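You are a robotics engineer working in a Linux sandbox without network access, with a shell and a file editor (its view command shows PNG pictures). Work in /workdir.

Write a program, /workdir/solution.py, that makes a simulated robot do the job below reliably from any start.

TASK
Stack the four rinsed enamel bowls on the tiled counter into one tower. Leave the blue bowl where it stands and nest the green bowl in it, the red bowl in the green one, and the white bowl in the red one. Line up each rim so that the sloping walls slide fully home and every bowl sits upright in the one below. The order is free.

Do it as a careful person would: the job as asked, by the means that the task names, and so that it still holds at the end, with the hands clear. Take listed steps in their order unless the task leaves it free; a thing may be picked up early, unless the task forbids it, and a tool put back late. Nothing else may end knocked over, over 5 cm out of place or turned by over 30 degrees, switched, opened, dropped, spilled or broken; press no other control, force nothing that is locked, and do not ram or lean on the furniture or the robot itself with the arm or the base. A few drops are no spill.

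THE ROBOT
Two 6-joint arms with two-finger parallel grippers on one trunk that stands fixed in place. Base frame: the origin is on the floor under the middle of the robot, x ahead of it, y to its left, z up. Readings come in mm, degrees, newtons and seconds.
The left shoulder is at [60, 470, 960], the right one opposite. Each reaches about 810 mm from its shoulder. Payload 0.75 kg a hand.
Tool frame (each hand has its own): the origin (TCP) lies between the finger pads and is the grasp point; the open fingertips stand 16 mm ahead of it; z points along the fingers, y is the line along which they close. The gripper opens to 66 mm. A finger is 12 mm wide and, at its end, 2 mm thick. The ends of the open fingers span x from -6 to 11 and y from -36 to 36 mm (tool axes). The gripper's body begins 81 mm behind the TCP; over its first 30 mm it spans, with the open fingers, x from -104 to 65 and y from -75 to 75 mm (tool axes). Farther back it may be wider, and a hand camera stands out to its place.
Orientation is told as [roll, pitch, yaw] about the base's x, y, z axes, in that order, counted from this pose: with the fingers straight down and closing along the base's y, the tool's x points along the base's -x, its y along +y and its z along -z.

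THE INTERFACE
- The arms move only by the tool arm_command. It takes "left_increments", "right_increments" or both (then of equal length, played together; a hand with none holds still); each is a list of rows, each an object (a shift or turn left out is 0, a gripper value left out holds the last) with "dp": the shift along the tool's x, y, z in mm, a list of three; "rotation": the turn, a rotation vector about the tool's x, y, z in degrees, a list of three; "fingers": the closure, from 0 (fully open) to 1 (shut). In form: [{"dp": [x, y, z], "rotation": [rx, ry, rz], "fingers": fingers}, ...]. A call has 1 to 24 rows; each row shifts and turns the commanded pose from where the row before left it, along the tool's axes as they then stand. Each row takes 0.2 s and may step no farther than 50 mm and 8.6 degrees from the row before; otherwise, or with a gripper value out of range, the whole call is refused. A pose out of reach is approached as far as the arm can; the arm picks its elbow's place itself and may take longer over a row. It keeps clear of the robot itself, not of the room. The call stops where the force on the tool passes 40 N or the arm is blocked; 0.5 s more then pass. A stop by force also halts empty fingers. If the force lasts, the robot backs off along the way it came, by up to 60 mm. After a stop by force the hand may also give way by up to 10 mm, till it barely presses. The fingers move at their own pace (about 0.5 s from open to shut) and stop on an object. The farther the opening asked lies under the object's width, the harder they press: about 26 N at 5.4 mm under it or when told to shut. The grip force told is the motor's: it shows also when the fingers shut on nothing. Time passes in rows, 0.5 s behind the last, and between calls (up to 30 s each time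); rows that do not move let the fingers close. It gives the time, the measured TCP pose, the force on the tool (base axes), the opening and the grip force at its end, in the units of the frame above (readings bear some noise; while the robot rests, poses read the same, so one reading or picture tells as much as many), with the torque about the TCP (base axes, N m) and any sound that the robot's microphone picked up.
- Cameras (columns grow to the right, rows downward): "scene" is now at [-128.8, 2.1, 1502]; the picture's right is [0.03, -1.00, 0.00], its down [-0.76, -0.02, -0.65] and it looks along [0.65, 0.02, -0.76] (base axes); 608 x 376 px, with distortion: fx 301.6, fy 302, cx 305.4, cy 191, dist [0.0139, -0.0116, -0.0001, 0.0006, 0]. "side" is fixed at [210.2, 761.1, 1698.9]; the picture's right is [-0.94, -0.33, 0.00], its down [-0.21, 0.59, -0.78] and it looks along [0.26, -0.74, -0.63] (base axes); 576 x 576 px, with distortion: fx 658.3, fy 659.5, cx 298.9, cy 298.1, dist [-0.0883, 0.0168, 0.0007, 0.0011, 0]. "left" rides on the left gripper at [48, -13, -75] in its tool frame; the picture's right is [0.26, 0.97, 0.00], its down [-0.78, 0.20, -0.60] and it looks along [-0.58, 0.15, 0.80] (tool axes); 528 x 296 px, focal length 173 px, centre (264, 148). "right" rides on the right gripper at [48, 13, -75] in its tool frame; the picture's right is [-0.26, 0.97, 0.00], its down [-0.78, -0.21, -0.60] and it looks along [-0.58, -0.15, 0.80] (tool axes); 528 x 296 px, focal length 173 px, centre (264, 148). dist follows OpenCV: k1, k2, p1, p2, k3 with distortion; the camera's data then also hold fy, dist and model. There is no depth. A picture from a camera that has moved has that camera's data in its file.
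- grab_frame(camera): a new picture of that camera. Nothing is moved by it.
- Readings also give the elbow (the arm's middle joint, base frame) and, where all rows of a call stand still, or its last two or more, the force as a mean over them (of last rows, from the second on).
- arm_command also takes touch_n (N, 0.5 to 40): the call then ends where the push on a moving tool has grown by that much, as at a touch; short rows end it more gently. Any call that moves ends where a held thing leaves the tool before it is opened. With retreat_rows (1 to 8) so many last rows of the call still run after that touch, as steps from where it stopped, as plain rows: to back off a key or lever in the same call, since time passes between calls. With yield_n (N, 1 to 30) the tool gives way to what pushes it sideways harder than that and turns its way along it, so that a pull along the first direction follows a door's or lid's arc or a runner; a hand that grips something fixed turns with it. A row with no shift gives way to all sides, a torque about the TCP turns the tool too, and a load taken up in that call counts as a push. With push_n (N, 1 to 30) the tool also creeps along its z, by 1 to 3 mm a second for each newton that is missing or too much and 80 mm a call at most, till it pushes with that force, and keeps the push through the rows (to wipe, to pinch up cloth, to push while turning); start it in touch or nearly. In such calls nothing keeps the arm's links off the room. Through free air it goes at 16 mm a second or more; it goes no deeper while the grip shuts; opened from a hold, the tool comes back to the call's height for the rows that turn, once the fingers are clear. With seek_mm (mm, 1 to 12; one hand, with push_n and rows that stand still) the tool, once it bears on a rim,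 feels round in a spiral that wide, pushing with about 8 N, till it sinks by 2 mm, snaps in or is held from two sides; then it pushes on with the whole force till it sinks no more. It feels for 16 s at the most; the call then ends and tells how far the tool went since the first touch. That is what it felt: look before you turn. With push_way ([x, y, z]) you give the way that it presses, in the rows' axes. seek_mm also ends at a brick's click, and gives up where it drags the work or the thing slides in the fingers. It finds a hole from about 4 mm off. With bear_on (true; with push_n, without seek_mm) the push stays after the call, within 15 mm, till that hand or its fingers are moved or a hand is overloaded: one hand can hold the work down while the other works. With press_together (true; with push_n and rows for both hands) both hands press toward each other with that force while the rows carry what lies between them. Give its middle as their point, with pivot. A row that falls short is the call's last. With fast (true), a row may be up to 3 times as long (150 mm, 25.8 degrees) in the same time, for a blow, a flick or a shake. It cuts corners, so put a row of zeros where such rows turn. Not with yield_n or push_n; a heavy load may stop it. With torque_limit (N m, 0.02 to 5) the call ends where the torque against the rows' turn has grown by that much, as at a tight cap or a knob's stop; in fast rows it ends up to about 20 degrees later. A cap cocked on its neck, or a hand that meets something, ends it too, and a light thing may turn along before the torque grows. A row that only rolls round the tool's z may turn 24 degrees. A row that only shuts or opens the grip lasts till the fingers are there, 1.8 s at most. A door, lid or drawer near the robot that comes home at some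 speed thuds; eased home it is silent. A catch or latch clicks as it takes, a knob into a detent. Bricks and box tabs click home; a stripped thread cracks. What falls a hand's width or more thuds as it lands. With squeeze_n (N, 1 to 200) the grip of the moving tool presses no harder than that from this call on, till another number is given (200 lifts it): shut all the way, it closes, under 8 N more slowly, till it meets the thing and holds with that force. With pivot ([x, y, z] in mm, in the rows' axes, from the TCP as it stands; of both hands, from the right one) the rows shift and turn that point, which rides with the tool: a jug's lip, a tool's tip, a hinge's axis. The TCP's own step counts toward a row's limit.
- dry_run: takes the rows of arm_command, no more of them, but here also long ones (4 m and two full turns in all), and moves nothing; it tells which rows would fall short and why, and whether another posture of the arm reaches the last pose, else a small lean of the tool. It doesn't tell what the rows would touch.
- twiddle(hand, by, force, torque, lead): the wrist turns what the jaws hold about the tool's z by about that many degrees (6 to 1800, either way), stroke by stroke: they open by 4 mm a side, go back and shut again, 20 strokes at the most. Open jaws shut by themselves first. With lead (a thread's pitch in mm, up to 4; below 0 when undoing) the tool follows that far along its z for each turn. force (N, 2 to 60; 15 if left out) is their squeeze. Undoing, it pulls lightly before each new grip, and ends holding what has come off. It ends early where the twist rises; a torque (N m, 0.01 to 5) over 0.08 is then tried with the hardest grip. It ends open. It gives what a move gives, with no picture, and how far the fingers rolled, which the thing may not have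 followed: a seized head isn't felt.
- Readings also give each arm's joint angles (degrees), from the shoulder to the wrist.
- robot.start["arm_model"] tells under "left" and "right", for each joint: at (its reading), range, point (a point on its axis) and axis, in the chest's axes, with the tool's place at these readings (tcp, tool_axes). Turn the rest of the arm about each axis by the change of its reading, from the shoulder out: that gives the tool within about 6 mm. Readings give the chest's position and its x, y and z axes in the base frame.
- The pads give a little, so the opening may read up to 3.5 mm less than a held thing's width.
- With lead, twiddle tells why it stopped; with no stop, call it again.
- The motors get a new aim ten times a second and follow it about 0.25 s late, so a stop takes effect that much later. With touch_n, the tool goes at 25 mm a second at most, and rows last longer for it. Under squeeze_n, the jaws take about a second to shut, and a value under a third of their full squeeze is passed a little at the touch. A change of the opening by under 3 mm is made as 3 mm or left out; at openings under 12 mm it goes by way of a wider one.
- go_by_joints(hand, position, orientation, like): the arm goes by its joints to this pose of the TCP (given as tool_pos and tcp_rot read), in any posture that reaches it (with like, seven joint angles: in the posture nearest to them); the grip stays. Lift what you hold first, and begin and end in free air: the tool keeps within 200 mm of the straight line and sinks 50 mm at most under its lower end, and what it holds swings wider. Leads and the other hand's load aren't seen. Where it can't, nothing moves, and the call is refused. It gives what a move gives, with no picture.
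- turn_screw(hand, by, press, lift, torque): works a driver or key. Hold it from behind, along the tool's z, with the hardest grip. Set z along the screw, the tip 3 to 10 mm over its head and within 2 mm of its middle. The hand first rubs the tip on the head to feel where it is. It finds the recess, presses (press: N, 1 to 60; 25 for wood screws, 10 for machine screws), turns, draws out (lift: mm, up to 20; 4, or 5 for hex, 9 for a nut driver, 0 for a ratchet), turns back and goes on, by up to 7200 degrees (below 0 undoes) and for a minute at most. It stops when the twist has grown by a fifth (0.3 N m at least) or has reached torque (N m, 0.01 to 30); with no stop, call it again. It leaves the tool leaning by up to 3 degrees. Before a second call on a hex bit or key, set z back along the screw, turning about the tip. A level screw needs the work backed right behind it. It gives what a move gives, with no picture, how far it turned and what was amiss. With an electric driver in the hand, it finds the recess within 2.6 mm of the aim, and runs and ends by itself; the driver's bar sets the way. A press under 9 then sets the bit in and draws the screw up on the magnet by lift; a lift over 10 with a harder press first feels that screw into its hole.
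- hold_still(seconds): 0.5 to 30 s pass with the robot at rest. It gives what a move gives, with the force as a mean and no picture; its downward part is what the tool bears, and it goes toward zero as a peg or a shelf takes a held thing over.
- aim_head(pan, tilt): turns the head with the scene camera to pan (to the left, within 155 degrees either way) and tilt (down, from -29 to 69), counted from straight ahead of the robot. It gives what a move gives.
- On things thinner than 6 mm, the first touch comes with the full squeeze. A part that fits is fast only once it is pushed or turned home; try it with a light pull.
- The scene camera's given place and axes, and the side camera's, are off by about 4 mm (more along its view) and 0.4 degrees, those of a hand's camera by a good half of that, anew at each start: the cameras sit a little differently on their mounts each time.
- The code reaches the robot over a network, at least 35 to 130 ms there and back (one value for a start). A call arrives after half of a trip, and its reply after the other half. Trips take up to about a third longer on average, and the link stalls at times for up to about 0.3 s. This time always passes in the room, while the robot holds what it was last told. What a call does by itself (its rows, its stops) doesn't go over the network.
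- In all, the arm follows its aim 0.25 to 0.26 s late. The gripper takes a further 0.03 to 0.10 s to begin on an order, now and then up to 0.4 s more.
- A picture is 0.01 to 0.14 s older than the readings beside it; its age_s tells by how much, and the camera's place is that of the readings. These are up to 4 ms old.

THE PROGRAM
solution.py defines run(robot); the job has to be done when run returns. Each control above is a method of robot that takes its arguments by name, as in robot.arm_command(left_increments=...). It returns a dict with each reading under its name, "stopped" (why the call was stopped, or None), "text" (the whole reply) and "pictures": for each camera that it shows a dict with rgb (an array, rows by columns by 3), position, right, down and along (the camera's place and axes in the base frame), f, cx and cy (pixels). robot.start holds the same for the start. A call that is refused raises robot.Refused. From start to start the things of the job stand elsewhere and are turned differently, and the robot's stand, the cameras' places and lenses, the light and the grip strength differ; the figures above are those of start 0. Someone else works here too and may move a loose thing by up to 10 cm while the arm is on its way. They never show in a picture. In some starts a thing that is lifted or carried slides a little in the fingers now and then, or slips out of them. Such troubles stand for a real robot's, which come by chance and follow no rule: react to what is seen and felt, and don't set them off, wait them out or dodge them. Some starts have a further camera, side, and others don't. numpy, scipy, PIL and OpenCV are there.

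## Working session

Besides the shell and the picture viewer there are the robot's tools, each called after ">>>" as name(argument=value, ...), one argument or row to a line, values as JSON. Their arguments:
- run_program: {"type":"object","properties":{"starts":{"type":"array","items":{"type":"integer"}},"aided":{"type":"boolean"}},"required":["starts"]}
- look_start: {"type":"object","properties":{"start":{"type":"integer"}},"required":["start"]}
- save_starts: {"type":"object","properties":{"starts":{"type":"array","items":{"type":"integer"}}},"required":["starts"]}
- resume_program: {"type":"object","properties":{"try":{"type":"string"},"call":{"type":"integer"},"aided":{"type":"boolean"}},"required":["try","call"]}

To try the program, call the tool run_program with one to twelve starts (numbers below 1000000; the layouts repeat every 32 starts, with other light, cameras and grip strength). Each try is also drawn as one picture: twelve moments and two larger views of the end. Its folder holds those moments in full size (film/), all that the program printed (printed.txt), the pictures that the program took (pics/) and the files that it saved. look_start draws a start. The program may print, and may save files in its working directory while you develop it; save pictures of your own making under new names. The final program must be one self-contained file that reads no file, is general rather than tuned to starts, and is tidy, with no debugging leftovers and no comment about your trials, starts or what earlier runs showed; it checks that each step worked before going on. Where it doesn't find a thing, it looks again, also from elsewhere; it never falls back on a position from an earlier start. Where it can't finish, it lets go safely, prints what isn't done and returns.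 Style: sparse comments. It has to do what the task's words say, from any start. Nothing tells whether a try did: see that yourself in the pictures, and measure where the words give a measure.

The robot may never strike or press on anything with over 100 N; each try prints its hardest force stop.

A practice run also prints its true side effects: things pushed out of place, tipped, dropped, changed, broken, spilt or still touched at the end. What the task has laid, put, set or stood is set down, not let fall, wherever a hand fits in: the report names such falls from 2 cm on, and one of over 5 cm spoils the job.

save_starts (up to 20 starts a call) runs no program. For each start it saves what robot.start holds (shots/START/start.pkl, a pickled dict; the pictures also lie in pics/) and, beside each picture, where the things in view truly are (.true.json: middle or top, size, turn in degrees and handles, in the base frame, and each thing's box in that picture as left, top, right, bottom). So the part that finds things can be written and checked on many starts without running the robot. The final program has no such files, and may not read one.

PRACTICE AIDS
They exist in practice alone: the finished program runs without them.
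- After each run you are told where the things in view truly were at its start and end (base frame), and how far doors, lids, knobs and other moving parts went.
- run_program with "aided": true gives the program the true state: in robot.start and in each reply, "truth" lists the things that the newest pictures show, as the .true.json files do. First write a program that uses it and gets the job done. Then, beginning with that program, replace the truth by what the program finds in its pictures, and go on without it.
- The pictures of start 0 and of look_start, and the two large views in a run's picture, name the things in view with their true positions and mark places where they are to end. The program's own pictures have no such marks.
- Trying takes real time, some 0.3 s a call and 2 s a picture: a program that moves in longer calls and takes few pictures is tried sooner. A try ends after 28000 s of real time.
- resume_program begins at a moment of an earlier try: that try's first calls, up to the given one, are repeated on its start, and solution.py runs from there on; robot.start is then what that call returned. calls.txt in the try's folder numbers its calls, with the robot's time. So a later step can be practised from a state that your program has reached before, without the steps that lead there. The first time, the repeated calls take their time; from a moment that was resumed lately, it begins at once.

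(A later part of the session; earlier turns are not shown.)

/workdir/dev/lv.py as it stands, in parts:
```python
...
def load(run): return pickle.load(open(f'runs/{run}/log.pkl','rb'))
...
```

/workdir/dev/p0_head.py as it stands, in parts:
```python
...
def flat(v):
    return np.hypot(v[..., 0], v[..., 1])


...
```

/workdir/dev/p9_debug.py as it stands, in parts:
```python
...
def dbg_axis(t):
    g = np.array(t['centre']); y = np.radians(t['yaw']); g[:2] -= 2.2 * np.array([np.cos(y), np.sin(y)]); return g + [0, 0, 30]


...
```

>>> run_program(
  starts=[0,7,10,6,13,19],
  aided=true,
)

```text
start 0: the program ran to its end; ended at 134 s after 110 calls; force stops 0; side effects: none; picture: runs/011_start0/film.png
truly, at the start (base frame, mm): enamel bowl middle [559.0, -184.0, 951.0], turned 112.0 degrees; enamel bowl top [505.0, 12.0, 924.0], turned -97.0 degrees; enamel bowl middle [559.0, 261.0, 951.0], turned -165.0 degrees; enamel bowl top [560.0, -186.0, 924.0], turned 112.0 degrees; enamel bowl middle [591.0, -481.0, 951.0], turned -54.0 degrees; enamel bowl top [561.0, 262.0, 924.0], turned -165.0 degrees; enamel bowl middle [505.0, 10.0, 951.0], turned -97.0 degrees; stove oven dial middle [390.0, 657.0, 833.0], turned to 0.0 degrees (shut 0.0, open 260.0)
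truly, at the end (base frame, mm): enamel bowl middle [502.0, 21.0, 966.0], turned 121.0 degrees; enamel bowl top [503.0, 19.0, 924.0], turned -119.0 degrees; enamel bowl middle [501.0, 19.0, 981.0], turned 161.0 degrees; enamel bowl top [503.0, 19.0, 939.0], turned 121.0 degrees; enamel bowl middle [505.0, 19.0, 996.0], turned 1.0 degrees; enamel bowl top [503.0, 19.0, 954.0], turned 161.0 degrees; pink dish cloth middle [387.0, -734.0, 921.0], its own corners [[283.0, -636.0, 921.0], [287.0, -833.0, 921.0], [486.0, -829.0, 921.0], [481.0, -632.0, 921.0]], 100% lying open; stove oven dial middle [390.0, 657.0, 833.0], turned to 0.0 degrees (shut 0.0, open 260.0)
truly, parts that move: stove oven dial turns from 0 (shut) to 260 (open) degrees: 0 at the start, 0 to 0 on the way, 0 at the end; stove front right knob turns from 0 (shut) to 160 (open) degrees: 0 at the start, 0 to 0 on the way, 0 at the end; left hot plate heat dial turns from 210 (shut) to 0 (open) degrees: 210 at the start, 210 to 210 on the way, 210 at the end; blender speed dial turns from 0 (shut) to 110 (open) degrees: 0 at the start, 0 to 0 on the way, 0 at the end; dish cabinet left drawer slides from 0 (shut) to 312 (open) mm: 0 at the start, 0 to 0 on the way, 0 at the end; right hot plate heat dial turns from 210 (shut) to 0 (open) degrees: 210 at the start, 210 to 210 on the way, 210 at the end; dish cabinet right drawer slides from 0 (shut) to 312 (open) mm: 0 at the start, 0 to 0 on the way, 0 at the end
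Setback: stopped in row 7 (right hand): the held thing left the tool; the commanded pose is now the measured one.
All four bowls are nested.

start 7: the program ran to its end; ended at 162 s after 130 calls; force stops 0; side effects: none; picture: runs/011_start7/film.png
truly, at the start (base frame, mm): enamel bowl middle [404.0, -203.0, 951.0], turned -78.0 degrees; enamel bowl top [484.0, 16.0, 924.0], turned 19.0 degrees; enamel bowl middle [545.0, 240.0, 951.0], turned 165.0 degrees; enamel bowl top [404.0, -201.0, 924.0], turned -78.0 degrees; enamel bowl middle [510.0, -506.0, 951.0], turned -105.0 degrees; enamel bowl top [547.0, 239.0, 924.0], turned 165.0 degrees; enamel bowl middle [486.0, 17.0, 951.0], turned 19.0 degrees; stove oven dial middle [290.0, 658.0, 833.0], turned to 0.0 degrees (shut 0.0, open 260.0); left hot plate heat dial middle [639.0, -160.0, 959.0], turned to 210.0 degrees (shut 210.0, open 0.0); right hot plate heat dial middle [639.0, -380.0, 959.0], turned to 210.0 degrees (shut 210.0, open 0.0)
truly, at the end (base frame, mm): enamel bowl middle [499.0, 9.0, 966.0], turned -77.0 degrees; enamel bowl top [498.0, 11.0, 924.0], turned 3.0 degrees; enamel bowl middle [496.0, 12.0, 981.0], turned 163.0 degrees; enamel bowl top [498.0, 11.0, 939.0], turned -77.0 degrees; enamel bowl middle [500.0, 10.0, 996.0], turned -37.0 degrees; enamel bowl top [498.0, 11.0, 954.0], turned 163.0 degrees; pink dish cloth middle [287.0, -734.0, 921.0], its own corners [[183.0, -636.0, 921.0], [187.0, -833.0, 921.0], [386.0, -829.0, 921.0], [381.0, -632.0, 921.0]], 100% lying open; stove oven dial middle [290.0, 658.0, 833.0], turned to 0.0 degrees (shut 0.0, open 260.0); right hot plate heat dial middle [639.0, -380.0, 959.0], turned to 210.0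 degrees (shut 210.0, open 0.0)
truly, parts that move: stove oven dial turns from 0 (shut) to 260 (open) degrees: 0 at the start, 0 to 0 on the way, 0 at the end; left hot plate heat dial turns from 210 (shut) to 0 (open) degrees: 210 at the start, 210 to 210 on the way, 210 at the end; right hot plate heat dial turns from 210 (shut) to 0 (open) degrees: 210 at the start, 210 to 210 on the way, 210 at the end; stove front right knob turns from 0 (shut) to 160 (open) degrees: 0 at the start, 0 to 0 on the way, 0 at the end; blender speed dial turns from 0 (shut) to 110 (open) degrees: 0 at the start, 0 to 0 on the way, 0 at the end; dish cabinet left drawer slides from 0 (shut) to 312 (open) mm: 0 at the start, 0 to 0 on the way, 0 at the end; dish cabinet right drawer slides from 0 (shut) to 312 (open) mm: 0 at the start, 0 to 0 on the way, 0 at the end
All four bowls are nested.

start 10: the program ran to its end; ended at 156 s after 129 calls; force stops 0; side effects: none; picture: runs/011_start10/film.png
truly, at the start (base frame, mm): enamel bowl middle [512.0, -227.0, 951.0], turned -12.0 degrees; enamel bowl top [463.0, -6.0, 924.0], turned -148.0 degrees; enamel bowl middle [504.0, 229.0, 951.0], turned -121.0 degrees; enamel bowl top [510.0, -226.0, 924.0], turned -12.0 degrees; enamel bowl middle [515.0, -443.0, 951.0], turned -138.0 degrees; enamel bowl top [505.0, 231.0, 924.0], turned -121.0 degrees; enamel bowl middle [461.0, -7.0, 951.0], turned -148.0 degrees; stove oven dial middle [290.0, 657.0, 833.0], turned to 0.0 degrees (shut 0.0, open 260.0); left hot plate heat dial middle [639.0, -160.0, 959.0], turned to 210.0 degrees (shut 210.0, open 0.0); right hot plate heat dial middle [638.0, -380.0, 959.0], turned to 210.0 degrees (shut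 210.0, open 0.0)
truly, at the end (base frame, mm): enamel bowl middle [501.0, -13.0, 966.0], turned -7.0 degrees; enamel bowl top [499.0, -13.0, 924.0], turned -167.0 degrees; enamel bowl middle [496.0, -14.0, 981.0], turned -167.0 degrees; enamel bowl top [499.0, -13.0, 939.0], turned -7.0 degrees; enamel bowl middle [497.0, -15.0, 996.0], turned -127.0 degrees; enamel bowl top [499.0, -13.0, 954.0], turned -167.0 degrees; pink dish cloth middle [287.0, -734.0, 921.0], its own corners [[183.0, -636.0, 921.0], [187.0, -833.0, 921.0], [386.0, -829.0, 921.0], [381.0, -632.0, 921.0]], 100% lying open; stove oven dial middle [290.0, 657.0, 833.0], turned to 0.0 degrees (shut 0.0, open 260.0); right hot plate heat dial middle [638.0, -380.0, 959.0], turned to 210.0 degrees (shut 210.0, open 0.0)
truly, parts that move: stove oven dial turns from 0 (shut) to 260 (open) degrees: 0 at the start, 0 to 0 on the way, 0 at the end; left hot plate heat dial turns from 210 (shut) to 0 (open) degrees: 210 at the start, 210 to 210 on the way, 210 at the end; right hot plate heat dial turns from 210 (shut) to 0 (open) degrees: 210 at the start, 210 to 210 on the way, 210 at the end; stove front right knob turns from 0 (shut) to 160 (open) degrees: 0 at the start, 0 to 0 on the way, 0 at the end; blender speed dial turns from 0 (shut) to 110 (open) degrees: 0 at the start, 0 to 0 on the way, 0 at the end; dish cabinet left drawer slides from 0 (shut) to 312 (open) mm: 0 at the start, 0 to 0 on the way, 0 at the end; dish cabinet right drawer slides from 0 (shut) to 312 (open) mm: 0 at the start, 0 to 0 on the way, 0 at the end
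All four bowls are nested.

start 6: the program ran to its end; ended at 811 s after 790 calls; force stops 0; side effects: enamel bowl was pushed out of place; picture: runs/011_start6/film.png
truly, at the start (base frame, mm): enamel bowl middle [663.0, -192.0, 951.0], turned 27.0 degrees; enamel bowl top [635.0, 29.0, 924.0], turned -172.0 degrees; enamel bowl middle [556.0, 216.0, 951.0], turned 10.0 degrees; enamel bowl top [661.0, -193.0, 924.0], turned 27.0 degrees; enamel bowl middle [575.0, -403.0, 951.0], turned 176.0 degrees; enamel bowl top [554.0, 216.0, 924.0], turned 10.0 degrees; pink dish cloth middle [437.0, -734.0, 921.0], its own corners [[333.0, -636.0, 921.0], [337.0, -833.0, 921.0], [536.0, -829.0, 921.0], [531.0, -632.0, 921.0]], 100% lying open; stove oven dial middle [440.0, 657.0, 833.0], turned to 0.0 degrees (shut 0.0, open 260.0)
truly, at the end (base frame, mm): enamel bowl middle [682.0, 84.0, 966.0], turned 93.0 degrees; enamel bowl top [682.0, 81.0, 924.0], turned 173.0 degrees; enamel bowl middle [684.0, 82.0, 981.0], turned 13.0 degrees; enamel bowl top [682.0, 81.0, 939.0], turned 93.0 degrees; enamel bowl middle [680.0, 82.0, 996.0], turned 173.0 degrees; enamel bowl top [682.0, 81.0, 954.0], turned 13.0 degrees; pink dish cloth middle [437.0, -734.0, 921.0], its own corners [[333.0, -636.0, 921.0], [337.0, -833.0, 921.0], [536.0, -829.0, 921.0], [531.0, -632.0, 921.0]], 100% lying open; stove oven dial middle [440.0, 657.0, 833.0], turned to 0.0 degrees (shut 0.0, open 260.0)
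truly, parts that move: stove oven dial turns from 0 (shut) to 260 (open) degrees: 0 at the start, 0 to 0 on the way, 0 at the end; left hot plate heat dial turns from 210 (shut) to 0 (open) degrees: 210 at the start, 210 to 210 on the way, 210 at the end; right hot plate heat dial turns from 210 (shut) to 0 (open) degrees: 210 at the start, 210 to 210 on the way, 210 at the end; dish cabinet right drawer slides from 0 (shut) to 312 (open) mm: 0 at the start, 0 to 0 on the way, 0 at the end; blender speed dial turns from 0 (shut) to 110 (open) degrees: 0 at the start, 0 to 0 on the way, 0 at the end; dish cabinet left drawer slides from 0 (shut) to 312 (open) mm: 0 at the start, 0 to 0 on the way, 0 at the end; stove front right knob turns from 0 (shut) to 160 (open) degrees: 0 at the start, 0 to 0 on the way, 0 at the end
Setback: no firm grip on the green bowl.
Setback: no firm grip on the green bowl.
Setback: no firm grip on the white bowl.
Setback: no firm grip on the white bowl.
Setback: no firm grip on the white bowl.
Setback: no firm grip on the white bowl.
Setback: no firm grip on the white bowl.
Setback: no firm grip on the white bowl.
Not nested: white.

start 13: the program ran to its end; ended at 700 s after 689 calls; force stops 0; side effects: none; picture: runs/011_start13/film.png
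truly, at the start (base frame, mm): enamel bowl middle [516.0, -195.0, 951.0], turned -97.0 degrees; enamel bowl top [631.0, 86.0, 924.0], turned -10.0 degrees; enamel bowl middle [604.0, 331.0, 951.0], turned -57.0 degrees; enamel bowl top [516.0, -193.0, 924.0], turned -97.0 degrees; enamel bowl middle [541.0, -495.0, 951.0], turned -32.0 degrees; enamel bowl middle [633.0, 85.0, 951.0], turned -10.0 degrees
truly, at the end (base frame, mm): enamel bowl middle [670.0, 78.0, 966.0], turned -19.0 degrees; enamel bowl middle [669.0, 77.0, 981.0], turned -59.0 degrees; enamel bowl top [668.0, 79.0, 939.0], turned -19.0 degrees; enamel bowl middle [669.0, 81.0, 996.0], turned 61.0 degrees; enamel bowl top [668.0, 79.0, 954.0], turned -59.0 degrees; pink dish cloth middle [387.0, -734.0, 921.0], its own corners [[283.0, -636.0, 921.0], [287.0, -833.0, 921.0], [486.0, -829.0, 921.0], [481.0, -632.0, 921.0]], 100% lying open; stove oven dial middle [390.0, 657.0, 833.0], turned to 0.0 degrees (shut 0.0, open 260.0); stove front right knob middle [391.0, 814.0, 833.0], turned to 0.0 degrees (shut 0.0, open 160.0)
truly, parts that move: stove oven dial turns from 0 (shut) to 260 (open) degrees: 0 at the start, 0 to 0 on the way, 0 at the end; stove front right knob turns from 0 (shut) to 160 (open) degrees: 0 at the start, 0 to 0 on the way, 0 at the end; left hot plate heat dial turns from 210 (shut) to 0 (open) degrees: 210 at the start, 210 to 210 on the way, 210 at the end; right hot plate heat dial turns from 210 (shut) to 0 (open) degrees: 210 at the start, 210 to 210 on the way, 210 at the end; dish cabinet right drawer slides from 0 (shut) to 312 (open) mm: 0 at the start, 0 to 0 on the way, 0 at the end; blender speed dial turns from 0 (shut) to 110 (open) degrees: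 0 at the start, 0 to 0 on the way, 0 at the end; dish cabinet left drawer slides from 0 (shut) to 312 (open) mm: 0 at the start, 0 to 0 on the way, 0 at the end
Setback: no firm grip on the white bowl.
Setback: no firm grip on the white bowl.
Setback: no firm grip on the white bowl.
Setback: no firm grip on the white bowl.
Setback: no firm grip on the white bowl.
Setback: no firm grip on the white bowl.
Not nested: white.

start 19: the program ran to its end; ended at 143 s after 119 calls; force stops 0; side effects: none; picture: runs/011_start19/film.png
truly, at the start (base frame, mm): enamel bowl middle [598.0, -203.0, 951.0], turned 170.0 degrees; enamel bowl top [609.0, -14.0, 924.0], turned -12.0 degrees; enamel bowl middle [589.0, 273.0, 951.0], turned -45.0 degrees; enamel bowl top [600.0, -203.0, 924.0], turned 170.0 degrees; enamel bowl middle [534.0, -502.0, 951.0], turned -154.0 degrees; enamel bowl top [587.0, 275.0, 924.0], turned -45.0 degrees; pink dish cloth middle [387.0, -734.0, 921.0], its own corners [[283.0, -636.0, 921.0], [287.0, -833.0, 921.0], [486.0, -829.0, 921.0], [481.0, -632.0, 921.0]], 100% lying open; stove oven dial middle [390.0, 658.0, 833.0], turned to 0.0 degrees (shut 0.0, open 260.0)
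truly, at the end (base frame, mm): enamel bowl middle [605.0, -12.0, 966.0], turned -170.0 degrees; enamel bowl top [607.0, -12.0, 924.0], turned -10.0 degrees; enamel bowl middle [609.0, -12.0, 981.0], turned -10.0 degrees; enamel bowl top [607.0, -12.0, 939.0], turned -170.0 degrees; enamel bowl middle [606.0, -13.0, 996.0], turned -130.0 degrees; enamel bowl top [607.0, -12.0, 954.0], turned -10.0 degrees; pink dish cloth middle [387.0, -734.0, 921.0], its own corners [[283.0, -636.0, 921.0], [287.0, -833.0, 921.0], [486.0, -829.0, 921.0], [481.0, -632.0, 921.0]], 100% lying open; stove oven dial middle [390.0, 658.0, 833.0], turned to 0.0 degrees (shut 0.0, open 260.0); stove front right knob middle [390.0, 814.0, 833.0], turned to 0.0 degrees (shut 0.0, open 160.0)
truly, parts that move: stove oven dial turns from 0 (shut) to 260 (open) degrees: 0 at the start, 0 to 0 on the way, 0 at the end; stove front right knob turns from 0 (shut) to 160 (open) degrees: 0 at the start, 0 to 0 on the way, 0 at the end; left hot plate heat dial turns from 210 (shut) to 0 (open) degrees: 210 at the start, 210 to 210 on the way, 210 at the end; blender speed dial turns from 0 (shut) to 110 (open) degrees: 0 at the start, 0 to 0 on the way, 0 at the end; dish cabinet left drawer slides from 0 (shut) to 312 (open) mm: 0 at the start, 0 to 0 on the way, 0 at the end; right hot plate heat dial turns from 210 (shut) to 0 (open) degrees: 210 at the start, 210 to 210 on the way, 210 at the end; dish cabinet right drawer slides from 0 (shut) to 312 (open) mm: 0 at the start, 0 to 0 on the way, 0 at the end
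All four bowls are nested.
```

```bash
cd /workdir && cat > dev/nt.sh <<'E'
#!/bin/bash
# nt.sh run from to [pattern to drop]
awk -v a=$2 -v b=$3 '$1>=a && $1<=b' runs/$1/notes.txt | grep -v -E "${4:-survey|tower check}" | sed -E 's/ +/ /g; s/\[ /[/g; s/vs guess/g/; s/tipdepth/dep/; s/vs true/t/' | cut -c1-210
E
chmod +x dev/nt.sh; dev/nt.sh 011_start10 0 160 'survey|tower check|look'
```

```text
 7.8 PLAN green right lean 35 dist 616 relay None front 334.0
 19.8 grip green az -18 miss [-0.4 0.5 -1. ] d 386 J [20.6 30.2 118.5]
 21.0 pinch gap 3.1
 28.9 stage 45 lag [-1.2 2. -3. ] off [-1.2 2.2 41.8] [6.4, 8.5, 5.2] d 524 J [13.8 50. 126.1]
 30.0 stage 18 lag [-0.6 1.1 5.2] off [0.7 -0.8 23.8] [1.4, 3.6, 6.1] d 520 J [17.5 49.2 123.6]
 33.4 stage 2 lag [-1.4 4.4 12.9] off [-0.8 4.7 4.2] [3.9, 5.6, 11.0] d 509 J [19.5 43.7 119.7]
 33.4 SEAT green az 2 [-2.4 3.8 11.6] tilt 6.4 lag [-1.4 4.4 12.9] [3.9, 5.6, 11.0] TRUE (485,-9,981 t1 y4) (487,-11,1005 t5 y1)
 37.3 stage 45 lag [4. 0.4 -19.8] off [4. 0.5 22.7] [18.0, 13.3, 0.2] d 527 J [36.1 60.3 92.3]
 38.5 stage 18 lag [3.3 -0.1 -6.2] off [-0.7 -0.7 11.2] [11.6, 9.1, 3.9] d 521 J [37.2 59.6 91.8]
 41.8 stage 2 lag [1.4 4. 18.5] off [-2. 4.5 9.5] [10.2, 7.4, 16.5] d 513 J [40.8 55.9 87.2]
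 41.8 SEAT green az 22 [-2.6 3.9 11.7] tilt 0.5 lag [1.4 4. 18.5] [10.2, 7.4, 16.5] TRUE (485,-4,982 t2 y3) (484,-4,1013 t2 y21)
 46.0 stage 45 lag [2.7 0.9 -14.6] off [2.7 0.7 29.2] [12.6, 14.7, 2.4] d 509 J [12.6 38.2 137.2]
 47.2 stage 18 lag [1.1 0.9 -3. ] off [-1.7 -0. 15. ] [6.1, 8.5, 5.2] d 502 J [16. 36.4 135.3]
 50.6 stage 2 lag [0.5 3.2 14.7] off [-0.5 3. 4.5] [1.7, 0.7, 10.6] d 494 J [20. 31.6 130.6]
 50.6 SEAT green az -8 [-0.3 3.2 6.5] tilt 1.6 lag [0.5 3.2 14.7] [1.7, 0.7, 10.6] TRUE (489,-11,981 t0 y30) (488,-10,998 t3 y30)
 55.4 INSPECT green pitch 16.3 tilt 0.1 TRUE (489,-10,981 t0 y30) (489,-10,996 t0 y30)
 60.5 PLAN red left lean 39 dist 643 relay None front 334.0
 71.2 grip red az 18 miss [3.4 -0. -0.4] d 392 J [35. 35.5 106.7]
 72.4 pinch gap 6.1
 80.8 grip red az -1 miss [-1.4 -1.8 1.2] d 414 J [47.5 53.9 78.1]
 82.0 pinch gap 6.1
 89.1 grip red az 18 miss [4.3 -0.3 -0.3] d 408 J [33.8 37. 108.8]
 90.3 pinch gap 3.1
 97.5 stage 45 lag [1.7 -0.7 -12.8] off [1.8 -0.2 30.8] [9.1, -7.7, 3.9] d 543 J [28.8 60.6 113.8]
 98.6 stage 18 lag [0.6 0.2 -1. ] off [-1.2 0.5 17. ] [-3.1, 1.6, 2.2] d 538 J [31.5 60. 112.3]
102.0 stage 2 lag [1.4 -3.4 10.4] off [0.9 -3.5 1.5] [1.2, -2.0, 7.3] d 528 J [33.9 54.6 108.7]
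102.0 SEAT red az -8 [0.8 -2.1 4.1] tilt 0.4 lag [1.4 -3.4 10.4] [1.2, -2.0, 7.3] TRUE (492,-11,981 t0 y34) (493,-12,996 t0 y34) (492,-11,1012 t1 y34)
107.8 INSPECT red pitch 18.4 tilt 3.1 TRUE (492,-12,981 t0 y33) (493,-12,996 t0 y33) (492,-12,1012 t2 y33)
112.6 PLAN white right lean 38 dist 636 relay None front 334.0
123.8 grip white az -43 miss [0.5 -2.6 -0.6] d 326 J [34.9 27.8 103.4]
124.9 pinch gap 5.8
132.0 grip white az -23 miss [0.6 0.5 0.1] d 345 J [43.3 45.7 74.3]
133.2 pinch gap 3.4
142.5 stage 45 lag [2.2 -0.7 -3.7] off [2.1 -1.1 40.8] [7.1, 7.6, 5.6] d 554 J [6.7 58.1 141.1]
143.7 stage 18 lag [-1. -0.1 2.5] off [-3.1 1. 20.5] [2.3, 2.7, 6.2] d 548 J [9.4 56.3 140.5]
147.1 stage 2 lag [0.3 1.9 6.2] off [1.6 3.3 -4. ] [-3.2, -3.9, 3.8] d 538 J [10.9 51. 137.3]
147.1 SEAT white az -8 [-0.6 -0. 3.2] tilt 3.1 lag [0.3 1.9 6.2] [-3.2, -3.9, 3.8] TRUE (499,-14,981 t0 y33) (499,-13,996 t0 y33) (499,-14,1011 t0 y33) (498,-13,1026 t0 y33)
152.0 INSPECT white pitch 15.9 tilt 2.7 TRUE (499,-14,981 t0 y33) (499,-13,996 t0 y33) (498,-14,1011 t0 y33) (498,-13,1026 t0 y33)
```

```bash
cd /workdir && dev/nt.sh 011_start13 0 260 'survey|tower check|look|stage' | head -70
```

```text
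 7.9 PLAN green right lean 38 dist 641 relay [498. -2. 981.] front 444.0
 15.2 grip green az -16 miss [-2.2 3.5 -2.2] d 408 J [44.6 38.8 99.4]
 16.4 pinch gap 3.4
 24.7 set down lag [-1.7 1.4 13. ]
 32.9 PLAN green left lean 48 dist 697 relay None front 444.0
 42.7 grip green az 1 miss [3.6 0.2 -0.5] d 481 J [49.9 39.1 96.4]
 43.9 pinch gap 5.0
 51.0 grip green az -20 miss [2.5 -2.2 0.6] d 515 J [52.6 61.4 79.3]
 52.2 pinch gap 6.8
 59.3 grip green az 1 miss [0.3 -2.8 -0.1] d 487 J [49.4 39.1 96.5]
 60.5 pinch gap 6.1
 67.5 grip green az -19 miss [1.2 -0.2 -1.6] d 516 J [52.6 60.7 79.2]
 68.7 pinch gap 5.2
 75.8 grip green az 1 miss [1.1 -1.8 -0. ] d 491 J [48.4 40.1 98. ]
 77.0 pinch gap 7.3
 84.1 grip green az -19 miss [0.7 0.4 -0.1] d 519 J [53. 61.3 79.5]
 85.3 pinch gap 3.1
 94.9 SEAT green az 12 [1.4 -4.2 16.3] tilt 0.9 lag [0.5 -3.5 23. ] [-2.2, -0.8, 10.1] TRUE (637,81,982 t2 y29) (636,81,1012 t1 y12)
103.1 SEAT green az 32 [0.4 -0.2 0.5] tilt 2.3 lag [-0.7 -0.9 10.4] [-3.4, 2.1, 4.3] TRUE (636,83,981 t0 y31) (634,83,998 t4 y31)
108.3 INSPECT green pitch 17.8 tilt 1.8 TRUE (635,82,981 t0 y31) (635,82,997 t2 y31)
113.2 PLAN red left lean 48 dist 704 relay None front 444.0
123.7 grip red az 32 miss [1.3 -0.8 -0.7] d 421 J [55.4 37.7 88.6]
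124.8 pinch gap 4.3
132.0 grip red az 13 miss [1.8 -1. -0.7] d 449 J [56.2 58.4 71.3]
133.1 pinch gap 7.8
140.3 grip red az 33 miss [2.2 -1.1 -0. ] d 419 J [57.3 36.1 86.9]
141.4 pinch gap 3.3
153.6 SEAT red az 32 [-0.3 0.7 -3.1] tilt 2.5 lag [-1.2 -0.9 4.3] [-5.7, 3.1, 1.4] TRUE (644,82,981 t0 y30) (644,82,996 t0 y30) (643,82,1013 t3 y30)
158.7 INSPECT red pitch 9.2 tilt 3.6 TRUE (643,82,981 t0 y30) (643,82,996 t0 y30) (642,82,1013 t3 y29)
163.5 PLAN white right lean 39 dist 646 relay [506. -2. 981.] front 444.0
170.0 grip white az -49 miss [-0.5 1.3 0.9] d 363 J [45.9 38.5 95.2]
171.2 pinch gap 5.2
178.1 grip white az -29 miss [-1. 2. -0.7] d 389 J [52.2 58.2 69. ]
179.3 pinch gap 3.1
190.3 set down lag [-0.6 0.6 11.5]
198.4 PLAN white left lean 48 dist 712 relay None front 444.0
209.1 grip white az -0 miss [-1.7 0.3 0.1] d 482 J [51.5 39.4 93.6]
210.4 pinch gap 5.0
217.3 grip white az -20 miss [-1.6 -0.4 0.1] d 512 J [52.7 61.3 78.1]
218.5 pinch gap 6.9
225.7 grip white az 0 miss [-3. -0.3 -0.1] d 479 J [51.6 38.7 93. ]
227.2 pinch gap 6.8
234.4 grip white az -20 miss [-1. 0.3 0.2] d 511 J [53. 61.1 77.6]
235.7 pinch gap 4.5
243.7 grip white az 0 miss [-3.1 -2. -0.4] d 478 J [50.6 38.5 93.7]
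245.0 pinch gap 7.6
252.2 grip white az -20 miss [0.6 0.4 0. ] d 510 J [53.2 61. 77.5]
253.4 pinch gap 3.1
```

```bash
cd /workdir && dev/nt.sh 011_start10 0 34; dev/nt.sh 011_start13 254 300 'survey|tower check'; grep -h -E 'INSPECT' runs/011*/notes.txt | sed -E 's/TRUE.*(\(.*\))$/\1/' | head -40
```

```text
 7.8 PLAN green right lean 35 dist 616 relay None front 334.0
 11.9 look 1 blue g [3.5 3.7 -3. ] n [-4. 0.5] sup 86 dep -75.1 gap 66.0 | t [2.7 6. -3. ] tilt 0 yaw 12.0
 15.4 look 2 green g [-12.2 1.8 -4.4] n [-0.1 1. ] sup 77 dep -58.9 gap 40.1 | t [-3.9 2.5 -4.4] tilt 0 yaw 28.0
 17.2 look 3 green g [-1.5 2.3 1.7] n [-0.7 1. ] sup 57 dep 7.5 gap 40.1 | t [-5.6 6. -3.1] tilt 0 yaw 28.0
 19.8 grip green az -18 miss [-0.4 0.5 -1. ] d 386 J [20.6 30.2 118.5]
 21.0 pinch gap 3.1
 22.2 look 4 green g [-4.7 -4.6 0.4] n [2.8 0.6] sup 54 dep 15.4 gap 3.1 | t [-3. 7.1 -2.3] tilt 3 yaw 22.0
 23.5 look 6 green g [0. 0.5 -0.4] n [0.7 0.2] sup 58 dep 15.0 gap 3.1 | t [-4.2 8.2 -2.2] tilt 1 yaw 25.0
 26.2 look 7 green g [0.1 -0.6 0.2] n [0.6 -0. ] sup 53 dep 15.6 gap 3.1 | t [-5.2 10. -4.4] tilt 2 yaw 4.0
 28.9 stage 45 lag [-1.2 2. -3. ] off [-1.2 2.2 41.8] [6.4, 8.5, 5.2] d 524 J [13.8 50. 126.1]
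 30.0 stage 18 lag [-0.6 1.1 5.2] off [0.7 -0.8 23.8] [1.4, 3.6, 6.1] d 520 J [17.5 49.2 123.6]
 33.4 stage 2 lag [-1.4 4.4 12.9] off [-0.8 4.7 4.2] [3.9, 5.6, 11.0] d 509 J [19.5 43.7 119.7]
 33.4 look 9 green g [-1.6 -0.9 7.4] n [-4.1 4.8] sup 43 dep 16.4 gap 3.4 | t [-7.7 10.8 -5.1] tilt 5 yaw 1.0
 33.4 SEAT green az 2 [-2.4 3.8 11.6] tilt 6.4 lag [-1.4 4.4 12.9] [3.9, 5.6, 11.0] TRUE (485,-9,981 t1 y4) (487,-11,1005 t5 y1)
254.6 look 65 white g [3.4 5.6 -0.4] n [3.4 -0.7] sup 76 dep 14.0 gap 3.1 | t [5. 0.7 -0.9] tilt 4 yaw 19.0
257.7 look 67 white g [-0.6 -0.7 -0.7] n [-8.4 6.4] sup 70 dep 13.4 gap 3.1 | t [-2. 5.1 -5.1] tilt 9 yaw 29.0
259.4 stage 45 lag [-2.7 -0.4 2.4] off [-2.8 -0.1 47.1] [-0.1, -0.5, 2.6] d 567 J [21.4 39.9 141.8]
260.6 stage 18 lag [-3.4 -0.2 1.5] off [-0.4 -0.3 19.5] [-18.4, 9.8, -4.2] d 568 J [24.8 42.3 140.3]
264.2 stage 2 lag [-2.3 -1.6 8.3] off [1.2 -1.7 -1.8] [0.8, -2.2, 5.3] d 568 J [25.6 42.3 139.1]
264.2 look 69 white g [-1.4 0.5 3.6] n [-6.5 4.1] sup 59 dep 13.6 gap 3.3 | t [1.1 4.6 3.5] tilt 5 yaw 29.0
264.2 SEAT white az 30 [-0.2 -1.3 1.8] tilt 7.7 lag [-2.3 -1.6 8.3] [0.8, -2.2, 5.3] TRUE (653,82,981 t0 y28) (653,82,996 t0 y28) (652,82,1013 t3 y28) (654,81,1031 t5 y29)
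269.5 look 70 white g [3. -1.2 4.3] n [-6.7 2.2] sup 64 dep -67.9 gap 24.3 | t [11.2 6.2 7. ] tilt 4 yaw 28.0
269.5 INSPECT white pitch 19.3 tilt 7.0 TRUE (653,82,981 t0 y28) (653,82,996 t0 y28) (652,82,1013 t2 y28) (653,81,1030 t4 y28)
272.3 look 71 white g [-1.7 -0.8 -4.3] n [-6.7 3.1] sup 71 dep -51.7 gap 40.4 | t [9.5 5.5 2.7] tilt 4 yaw 28.0
274.2 look 72 white g [-5.4 -0.8 -1.1] n [-6.2 3. ] sup 65 dep -5.7 gap 40.4 | t [4.2 4.7 1.6] tilt 4 yaw 28.0
276.7 grip white az 30 miss [1.6 -0.5 -0.4] d 559 J [25.8 38.4 136.8]
277.9 pinch gap 3.1
279.6 look 73 white g [-0.9 1.4 0.1] n [-8.6 6.5] sup 69 dep 10.7 gap 3.1 | t [0.8 6.7 2.3] tilt 8 yaw 31.0
280.8 stage 45 lag [-1.1 2.4 -12. ] off [-1.2 2.7 31.4] [5.3, -3.0, 2.1] d 565 J [24.7 36.9 138.8]
282.0 stage 18 lag [-4.9 0.2 1.1] off [-3.6 -2.8 19. ] [-14.4, 8.0, -0.9] d 566 J [27.7 38.1 137.8]
285.4 stage 2 lag [-1.2 1.1 8.5] off [3.6 1.1 -1.5] [-4.5, 1.1, 4.4] d 566 J [28.2 38. 136.6]
285.4 look 74 white g [-0.8 0.5 2.8] n [-7.6 4.8] sup 63 dep 10.8 gap 3.3 | t [1.2 5.2 3.1] tilt 6 yaw 31.0
285.4 SEAT white az 31 [2.9 1.6 1.4] tilt 9.0 lag [-1.2 1.1 8.5] [-4.5, 1.1, 4.4] TRUE (670,83,981 t0 y30) (670,83,996 t0 y30) (670,84,1012 t2 y30) (671,82,1031 t6 y31)
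290.5 look 75 white g [20.5 -0.3 3.4] n [-6. -0.7] sup 68 dep -67.2 gap 24.1 | t [11.6 4.2 8.1] tilt 1 yaw 30.0
290.5 INSPECT white pitch 18.4 tilt 6.1 TRUE (670,83,981 t0 y30) (670,83,996 t0 y30) (670,84,1012 t2 y30) (670,84,1028 t1 y30)
293.3 look 76 white g [-1.1 0.4 -3.1] n [-6.2 0.1] sup 76 dep -62.0 gap 40.2 | t [10.5 4.6 5. ] tilt 1 yaw 30.0
295.1 look 77 white g [-7.5 -1.9 -2. ] n [-6. 0.2] sup 67 dep 1.8 gap 40.2 | t [3. 2.7 3. ] tilt 1 yaw 30.0
299.2 no settle [-9. 5.4 0.5] d 567 J [20.2 42.8 140.8]
 60.5 INSPECT green pitch 14.4 tilt 0.3 (502,24,996 t0 y2)
 92.8 INSPECT red pitch 19.3 tilt 2.5 (502,18,1011 t0 y39)
130.1 INSPECT white pitch 15.3 tilt 1.9 (503,19,1026 t0 y1)
 55.4 INSPECT green pitch 16.3 tilt 0.1 (489,-10,996 t0 y30)
107.8 INSPECT red pitch 18.4 tilt 3.1 (492,-12,1012 t2 y33)
152.0 INSPECT white pitch 15.9 tilt 2.7 (498,-13,1026 t0 y33)
108.3 INSPECT green pitch 17.8 tilt 1.8 (635,82,997 t2 y31)
158.7 INSPECT red pitch 9.2 tilt 3.6 (642,82,1013 t3 y29)
269.5 INSPECT white pitch 19.3 tilt 7.0 (653,81,1030 t4 y28)
290.5 INSPECT white pitch 18.4 tilt 6.1 (670,84,1028 t1 y30)
350.7 INSPECT white pitch 18.5 tilt 6.1 (670,84,1028 t1 y30)
416.0 INSPECT white pitch 16.5 tilt 7.7 (669,84,1026 t0 y30)
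465.6 INSPECT white pitch 19.2 tilt 7.1 (683,84,1026 t0 y29)
526.1 INSPECT white pitch 18.8 tilt 7.2 (676,81,1026 t0 y25)
584.4 INSPECT white pitch 16.5 tilt 7.2 (672,80,1026 t0 y23)
647.1 INSPECT white pitch 16.6 tilt 7.3 (669,79,1026 t0 y22)
 50.3 INSPECT green pitch 15.4 tilt 1.4 (608,-12,996 t0 y36)
 94.0 INSPECT red pitch 18.8 tilt 2.8 (608,-13,1011 t0 y28)
139.2 INSPECT white pitch 14.0 tilt 1.9 (607,-11,1026 t0 y30)
112.8 INSPECT green pitch 27.6 tilt 23.6 (617,16,1008 t23 y22)
175.4 INSPECT green pitch 26.9 tilt 23.1 (635,24,1008 t22 y27)
238.3 INSPECT green pitch 28.9 tilt 22.9 (647,34,1008 t22 y33)
258.1 INSPECT green pitch 16.0 tilt 1.9 (644,25,996 t1 y17)
320.5 INSPECT red pitch 11.8 tilt 1.6 (641,25,1012 t1 y17)
388.2 INSPECT white pitch -32.6 tilt 1.4 (703,101,1011 t1 y29)
748.3 INSPECT white pitch 30.1 tilt 14.9 (708,79,1039 t16 y32)
 57.4 INSPECT green pitch 16.5 tilt 0.8 (491,11,996 t0 y2)
101.1 INSPECT red pitch 18.0 tilt 2.5 (494,8,1012 t1 y3)
157.9 INSPECT white pitch 14.4 tilt 3.2 (498,11,1026 t0 y3)
```

```bash
cd /workdir && grep -E 'survey|tower check' runs/011_start10/notes.txt | head -12; python - <<'E'
import sys; sys.path.insert(0,'dev')
from lv import *
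for run in ('011_start10','011_start7','011_start0'):
    L=load(run); last=None; out=[]
    for i,e in enumerate(L):
        T=[dbg_axis(t) for t in e['truth'] if 'bowl' in t['name'] and 'centre' in t]
        T=[t for t in T if abs(t[1])<60]
        if T:
            b=min(T,key=lambda t:t[2])
            if last is None or flat(b-last)>2.5: out.append('%d:%.0fs %s'%(i,e['state']['clock'],b[:2].round()))
            if last is None or flat(b-last)>2.5: last=b
    print(run,' '.join(out))
E
dev/nt.sh 011_start6 0 115 'survey|tower check|stage|pinch gap|grip' | tail -22
```

```text
  7.8 survey green [ 518.2 -225.8  981. ] 0.97
  7.8 survey blue [462.1  -3.5 981. ] 0.75
  7.8 survey red [510.3 235.2 981. ] 0.95
  7.8 survey white [ 521.8 -442.3  981. ] 0.83
 22.2 tower check 0.75 0.75 [0.3 0.2 0. ]
 26.2 tower check 0.57 0.99 [22. -5.  0.]
 60.5 survey green [490.8  -7.6 996. ] 1.00
 60.5 survey red [510.3 235.2 981. ] 0.94
 60.5 survey white [ 521.8 -442.3  981. ] 0.83
 91.6 tower check 1.00 1.00 [0.4 0.2 0. ]
 95.6 tower check 1.00 1.00 [1.3 0.2 0. ]
112.6 survey white [ 521.8 -442.3  981. ] 0.83
011_start10 1:12s [463.  -6.] 9:33s [485.  -9.] 10:36s [485. -12.] 11:42s [485.  -4.] 12:45s [483.  -9.] 13:51s [489. -11.] 28:102s [492. -11.] 41:147s [499. -14.]
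011_start7 1:12s [484.  16.] 13:52s [491.  11.] 26:95s [495.   8.] 41:152s [499.  11.]
011_start0 1:12s [505.  12.] 8:36s [500.  25.] 11:46s [498.  32.] 15:55s [502.  24.] 26:88s [502.  18.]
 33.4 look 6 green g [-2.5 -0.3 -2.4] n [-1.6 -1.6] sup 64 dep 4.1 gap 39.6 | t [2.2 1.4 -12.2] tilt 0 yaw 29.0
 43.2 look 7 green g [5.1 -3.1 2.3] n [1.1 2. ] sup 59 dep -41.2 gap 40.4 | t [6.1 -3. -10.8] tilt 0 yaw 30.0
 44.9 look 8 green g [-2.8 -1.2 -2.5] n [-1.6 -1.4] sup 65 dep 2.2 gap 40.4 | t [4.3 -2.3 -13.8] tilt 0 yaw 30.0
 51.6 look 9 green g [5.3 5.9 -0.6] n [3.5 1.8] sup 58 dep 12.8 gap 3.2 | t [6.5 -2.3 -12.7] tilt 4 yaw 36.0
 54.3 look 11 green g [-0.7 -1.5 -0.6] n [2.3 1.2] sup 51 dep 12.6 gap 3.2 | t [1.1 1.5 -11.6] tilt 2 yaw 31.0
 57.8 set down lag [1. 1.5 11. ]
 66.0 PLAN green left lean 48 dist 722 relay None front 484.0
 70.2 look 13 blue g [10.7 -7.8 3.2] n [-1.2 0.5] sup 71 dep -53.9 gap 66.0 | t [8. -6.9 3.2] tilt 0 yaw 28.0
 73.5 look 14 green g [-2.3 -13. 1.6] n [-0.6 0.9] sup 53 dep -38.9 gap 40.0 | t [3.8 -9.3 1.6] tilt 0 yaw 31.0
 75.1 look 15 green g [1.4 0.5 2.4] n [-1.3 0.6] sup 43 dep 6.5 gap 40.0 | t [4.7 -8. 2.2] tilt 0 yaw 31.0
 80.0 no settle [-13.1 12.1 -0.7] d 568 J [40.7 45.9 103.4]
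 82.7 look 16 green g [-6.1 3.2 -2.9] n [1.2 -0.6] sup 51 dep -39.7 gap 40.0 | t [2.5 -7.7 -2.9] tilt 0 yaw 32.0
 84.3 look 17 green g [0. 1.2 -0.2] n [-0.7 0.3] sup 52 dep 5.4 gap 40.0 | t [3.6 -6.9 -0.9] tilt 0 yaw 32.0
 87.6 no settle [-10.5 10.5 1.1] d 568 J [41.4 47.3 102.6]
 90.3 look 18 green g [-4.9 4.1 -0.3] n [0.6 -0.2] sup 54 dep -37.5 gap 40.0 | t [3.5 -7.8 -2.4] tilt 0 yaw 33.0
 92.1 look 19 green g [0.4 1.6 0.7] n [-0.4 0.1] sup 67 dep 3.6 gap 40.0 | t [4.4 -6.4 -0.6] tilt 0 yaw 33.0
 98.5 look 20 green g [-2.3 2.7 0.3] n [-1. 1.4] sup 51 dep 11.9 gap 3.6 | t [3.9 -5.3 0.4] tilt 2 yaw 34.0
101.1 look 22 green g [1.4 -0.5 -0. ] n [-6.8 6.6] sup 51 dep 12.4 gap 3.2 | t [1.7 1.5 2.2] tilt 11 yaw 30.0
107.5 look 24 green g [-1.6 -12.6 -12.5] n [-26.3 1.4] sup 24 dep -25.7 gap 6.0 | t [-6.1 -41. -7.6] tilt 31 yaw 24.0
107.5 SEAT green az 29 [-2.7 -18.9 -7.9] tilt 27.4 lag [-0.5 -4.1 13.1] [6.6, -9.9, 11.9] TRUE (645,45,997 t31 y24) (635,23,1016 t12 y33)
112.8 look 25 green g [-5.6 -8.2 12.6] n [13.4 18.7] sup 48 dep -23.5 gap 24.4 | t [9.4 6.2 1.9] tilt 23 yaw 22.0
112.8 INSPECT green pitch 27.6 tilt 23.6 TRUE (623,27,981 t0 y15) (617,16,1008 t23 y22)
```

```bash
cd /workdir && dev/nt.sh 011_start6 98 108 'survey'; dev/nt.sh 011_start6 258 392 'survey|pinch gap|grip|settle|look'; python dev/lv.py 011_start6:22,23,24,25
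```

```text
 98.5 look 20 green g [-2.3 2.7 0.3] n [-1. 1.4] sup 51 dep 11.9 gap 3.6 | t [3.9 -5.3 0.4] tilt 2 yaw 34.0
 98.5 tower check 0.63 0.63 [2. -1. 0.]
101.1 look 22 green g [1.4 -0.5 -0. ] n [-6.8 6.6] sup 51 dep 12.4 gap 3.2 | t [1.7 1.5 2.2] tilt 11 yaw 30.0
101.1 tower check 0.25 0.41 [31. 39. 0.]
102.9 stage 45 lag [1.3 2.1 -5.5] off [1.1 2.5 39.5] [-13.9, 12.4, -4.1] d 569 J [7. 34.2 150. ]
104.1 stage 18 lag [0.9 1.5 -0.6] off [-0.3 -1. 18.3] [-15.9, 12.7, -0.6] d 569 J [10.7 35. 148.4]
107.5 stage 2 lag [-0.5 -4.1 13.1] off [-1.1 -6.4 4.6] [6.6, -9.9, 11.9] d 570 J [10.5 34.9 148. ]
107.5 look 24 green g [-1.6 -12.6 -12.5] n [-26.3 1.4] sup 24 dep -25.7 gap 6.0 | t [-6.1 -41. -7.6] tilt 31 yaw 24.0
107.5 SEAT green az 29 [-2.7 -18.9 -7.9] tilt 27.4 lag [-0.5 -4.1 13.1] [6.6, -9.9, 11.9] TRUE (645,45,997 t31 y24) (635,23,1016 t12 y33)
258.1 INSPECT green pitch 16.0 tilt 1.9 TRUE (643,26,981 t0 y16) (644,25,996 t1 y17)
263.3 PLAN red left lean 48 dist 735 relay None front 484.0
305.1 tower check 0.99 0.99 [0. -0. 0.]
309.4 tower check 0.89 0.89 [-1. 0. 0.]
311.1 stage 45 lag [0.3 0. -6.5] off [0.2 0.1 38.9] [-14.8, 9.1, -3.5] d 568 J [32. 36.6 119.2]
312.3 stage 18 lag [0.5 0.7 -7.6] off [0.3 0.5 11.1] [-23.2, 14.4, -4.8] d 569 J [34. 38.9 119.1]
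315.6 stage 2 lag [1.4 -1.7 9.5] off [0.8 -1.9 -0.1] [-5.0, 2.4, 3.5] d 570 J [33.5 39.3 120.5]
315.6 SEAT red az 17 [-0.3 -0.8 1.7] tilt 1.7 lag [1.4 -1.7 9.5] [-5.0, 2.4, 3.5] TRUE (641,27,981 t0 y17) (641,27,996 t0 y17) (641,25,1013 t3 y17)
320.5 INSPECT red pitch 11.8 tilt 1.6 TRUE (641,26,981 t0 y17) (641,27,996 t0 y17) (641,25,1012 t1 y17)
325.6 PLAN white right lean 35 dist 602 relay [530. -94. 981.] front 484.0
342.7 tower check 0.98 0.98 [-0.8 0.4 0. ]
347.3 stage 45 lag [-1.8 -3.1 -10. ] off [-1.8 -3.4 34. ] [-12.7, -10.0, -3.1] d 495 J [24.2 51.9 120.4]
348.5 stage 18 lag [-2.7 -1.5 -8.7] off [-0.9 1.4 8.4] [-16.3, -10.2, -4.3] d 495 J [26.4 51.7 119.7]
349.9 stage 2 lag [-0.3 1. 4.4] off [2.4 3.6 -5.7] [1.2, 2.1, 8.9] d 488 J [28.7 47.7 115.6]
351.4 set down lag [1. 2.8 12.6]
359.5 PLAN white left lean 48 dist 734 relay None front 484.0
374.4 tower check 0.97 0.97 [-0.7 1.3 0. ]
377.0 tower check 0.00 0.12 [3. 63. 0.]
378.6 stage 45 lag [-0.4 -3.1 3. ] off [-0.4 -4.1 50.2] [-3.5, 2.3, 1.9] d 570 J [26.2 37.2 121.1]
379.8 stage 18 lag [-5.9 -7.5 15.2] off [-5.2 -5.5 36.9] [-22.2, 9.8, 2.1] d 571 J [28.4 40.8 120.8]
383.2 stage 2 lag [-5. -8.9 15.5] off [1. -1.4 8. ] [-9.9, 1.3, 7.4] d 571 J [29. 41.3 120. ]
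383.2 SEAT white az 17 [1. -1.4 8. ] tilt 6.6 lag [-5. -8.9 15.5] [-9.9, 1.3, 7.4] TRUE (646,12,1072 t36 y6)
388.2 INSPECT white pitch -32.6 tilt 1.4 TRUE (702,100,981 t0 y29) (703,101,996 t0 y29) (703,101,1011 t1 y29)
```

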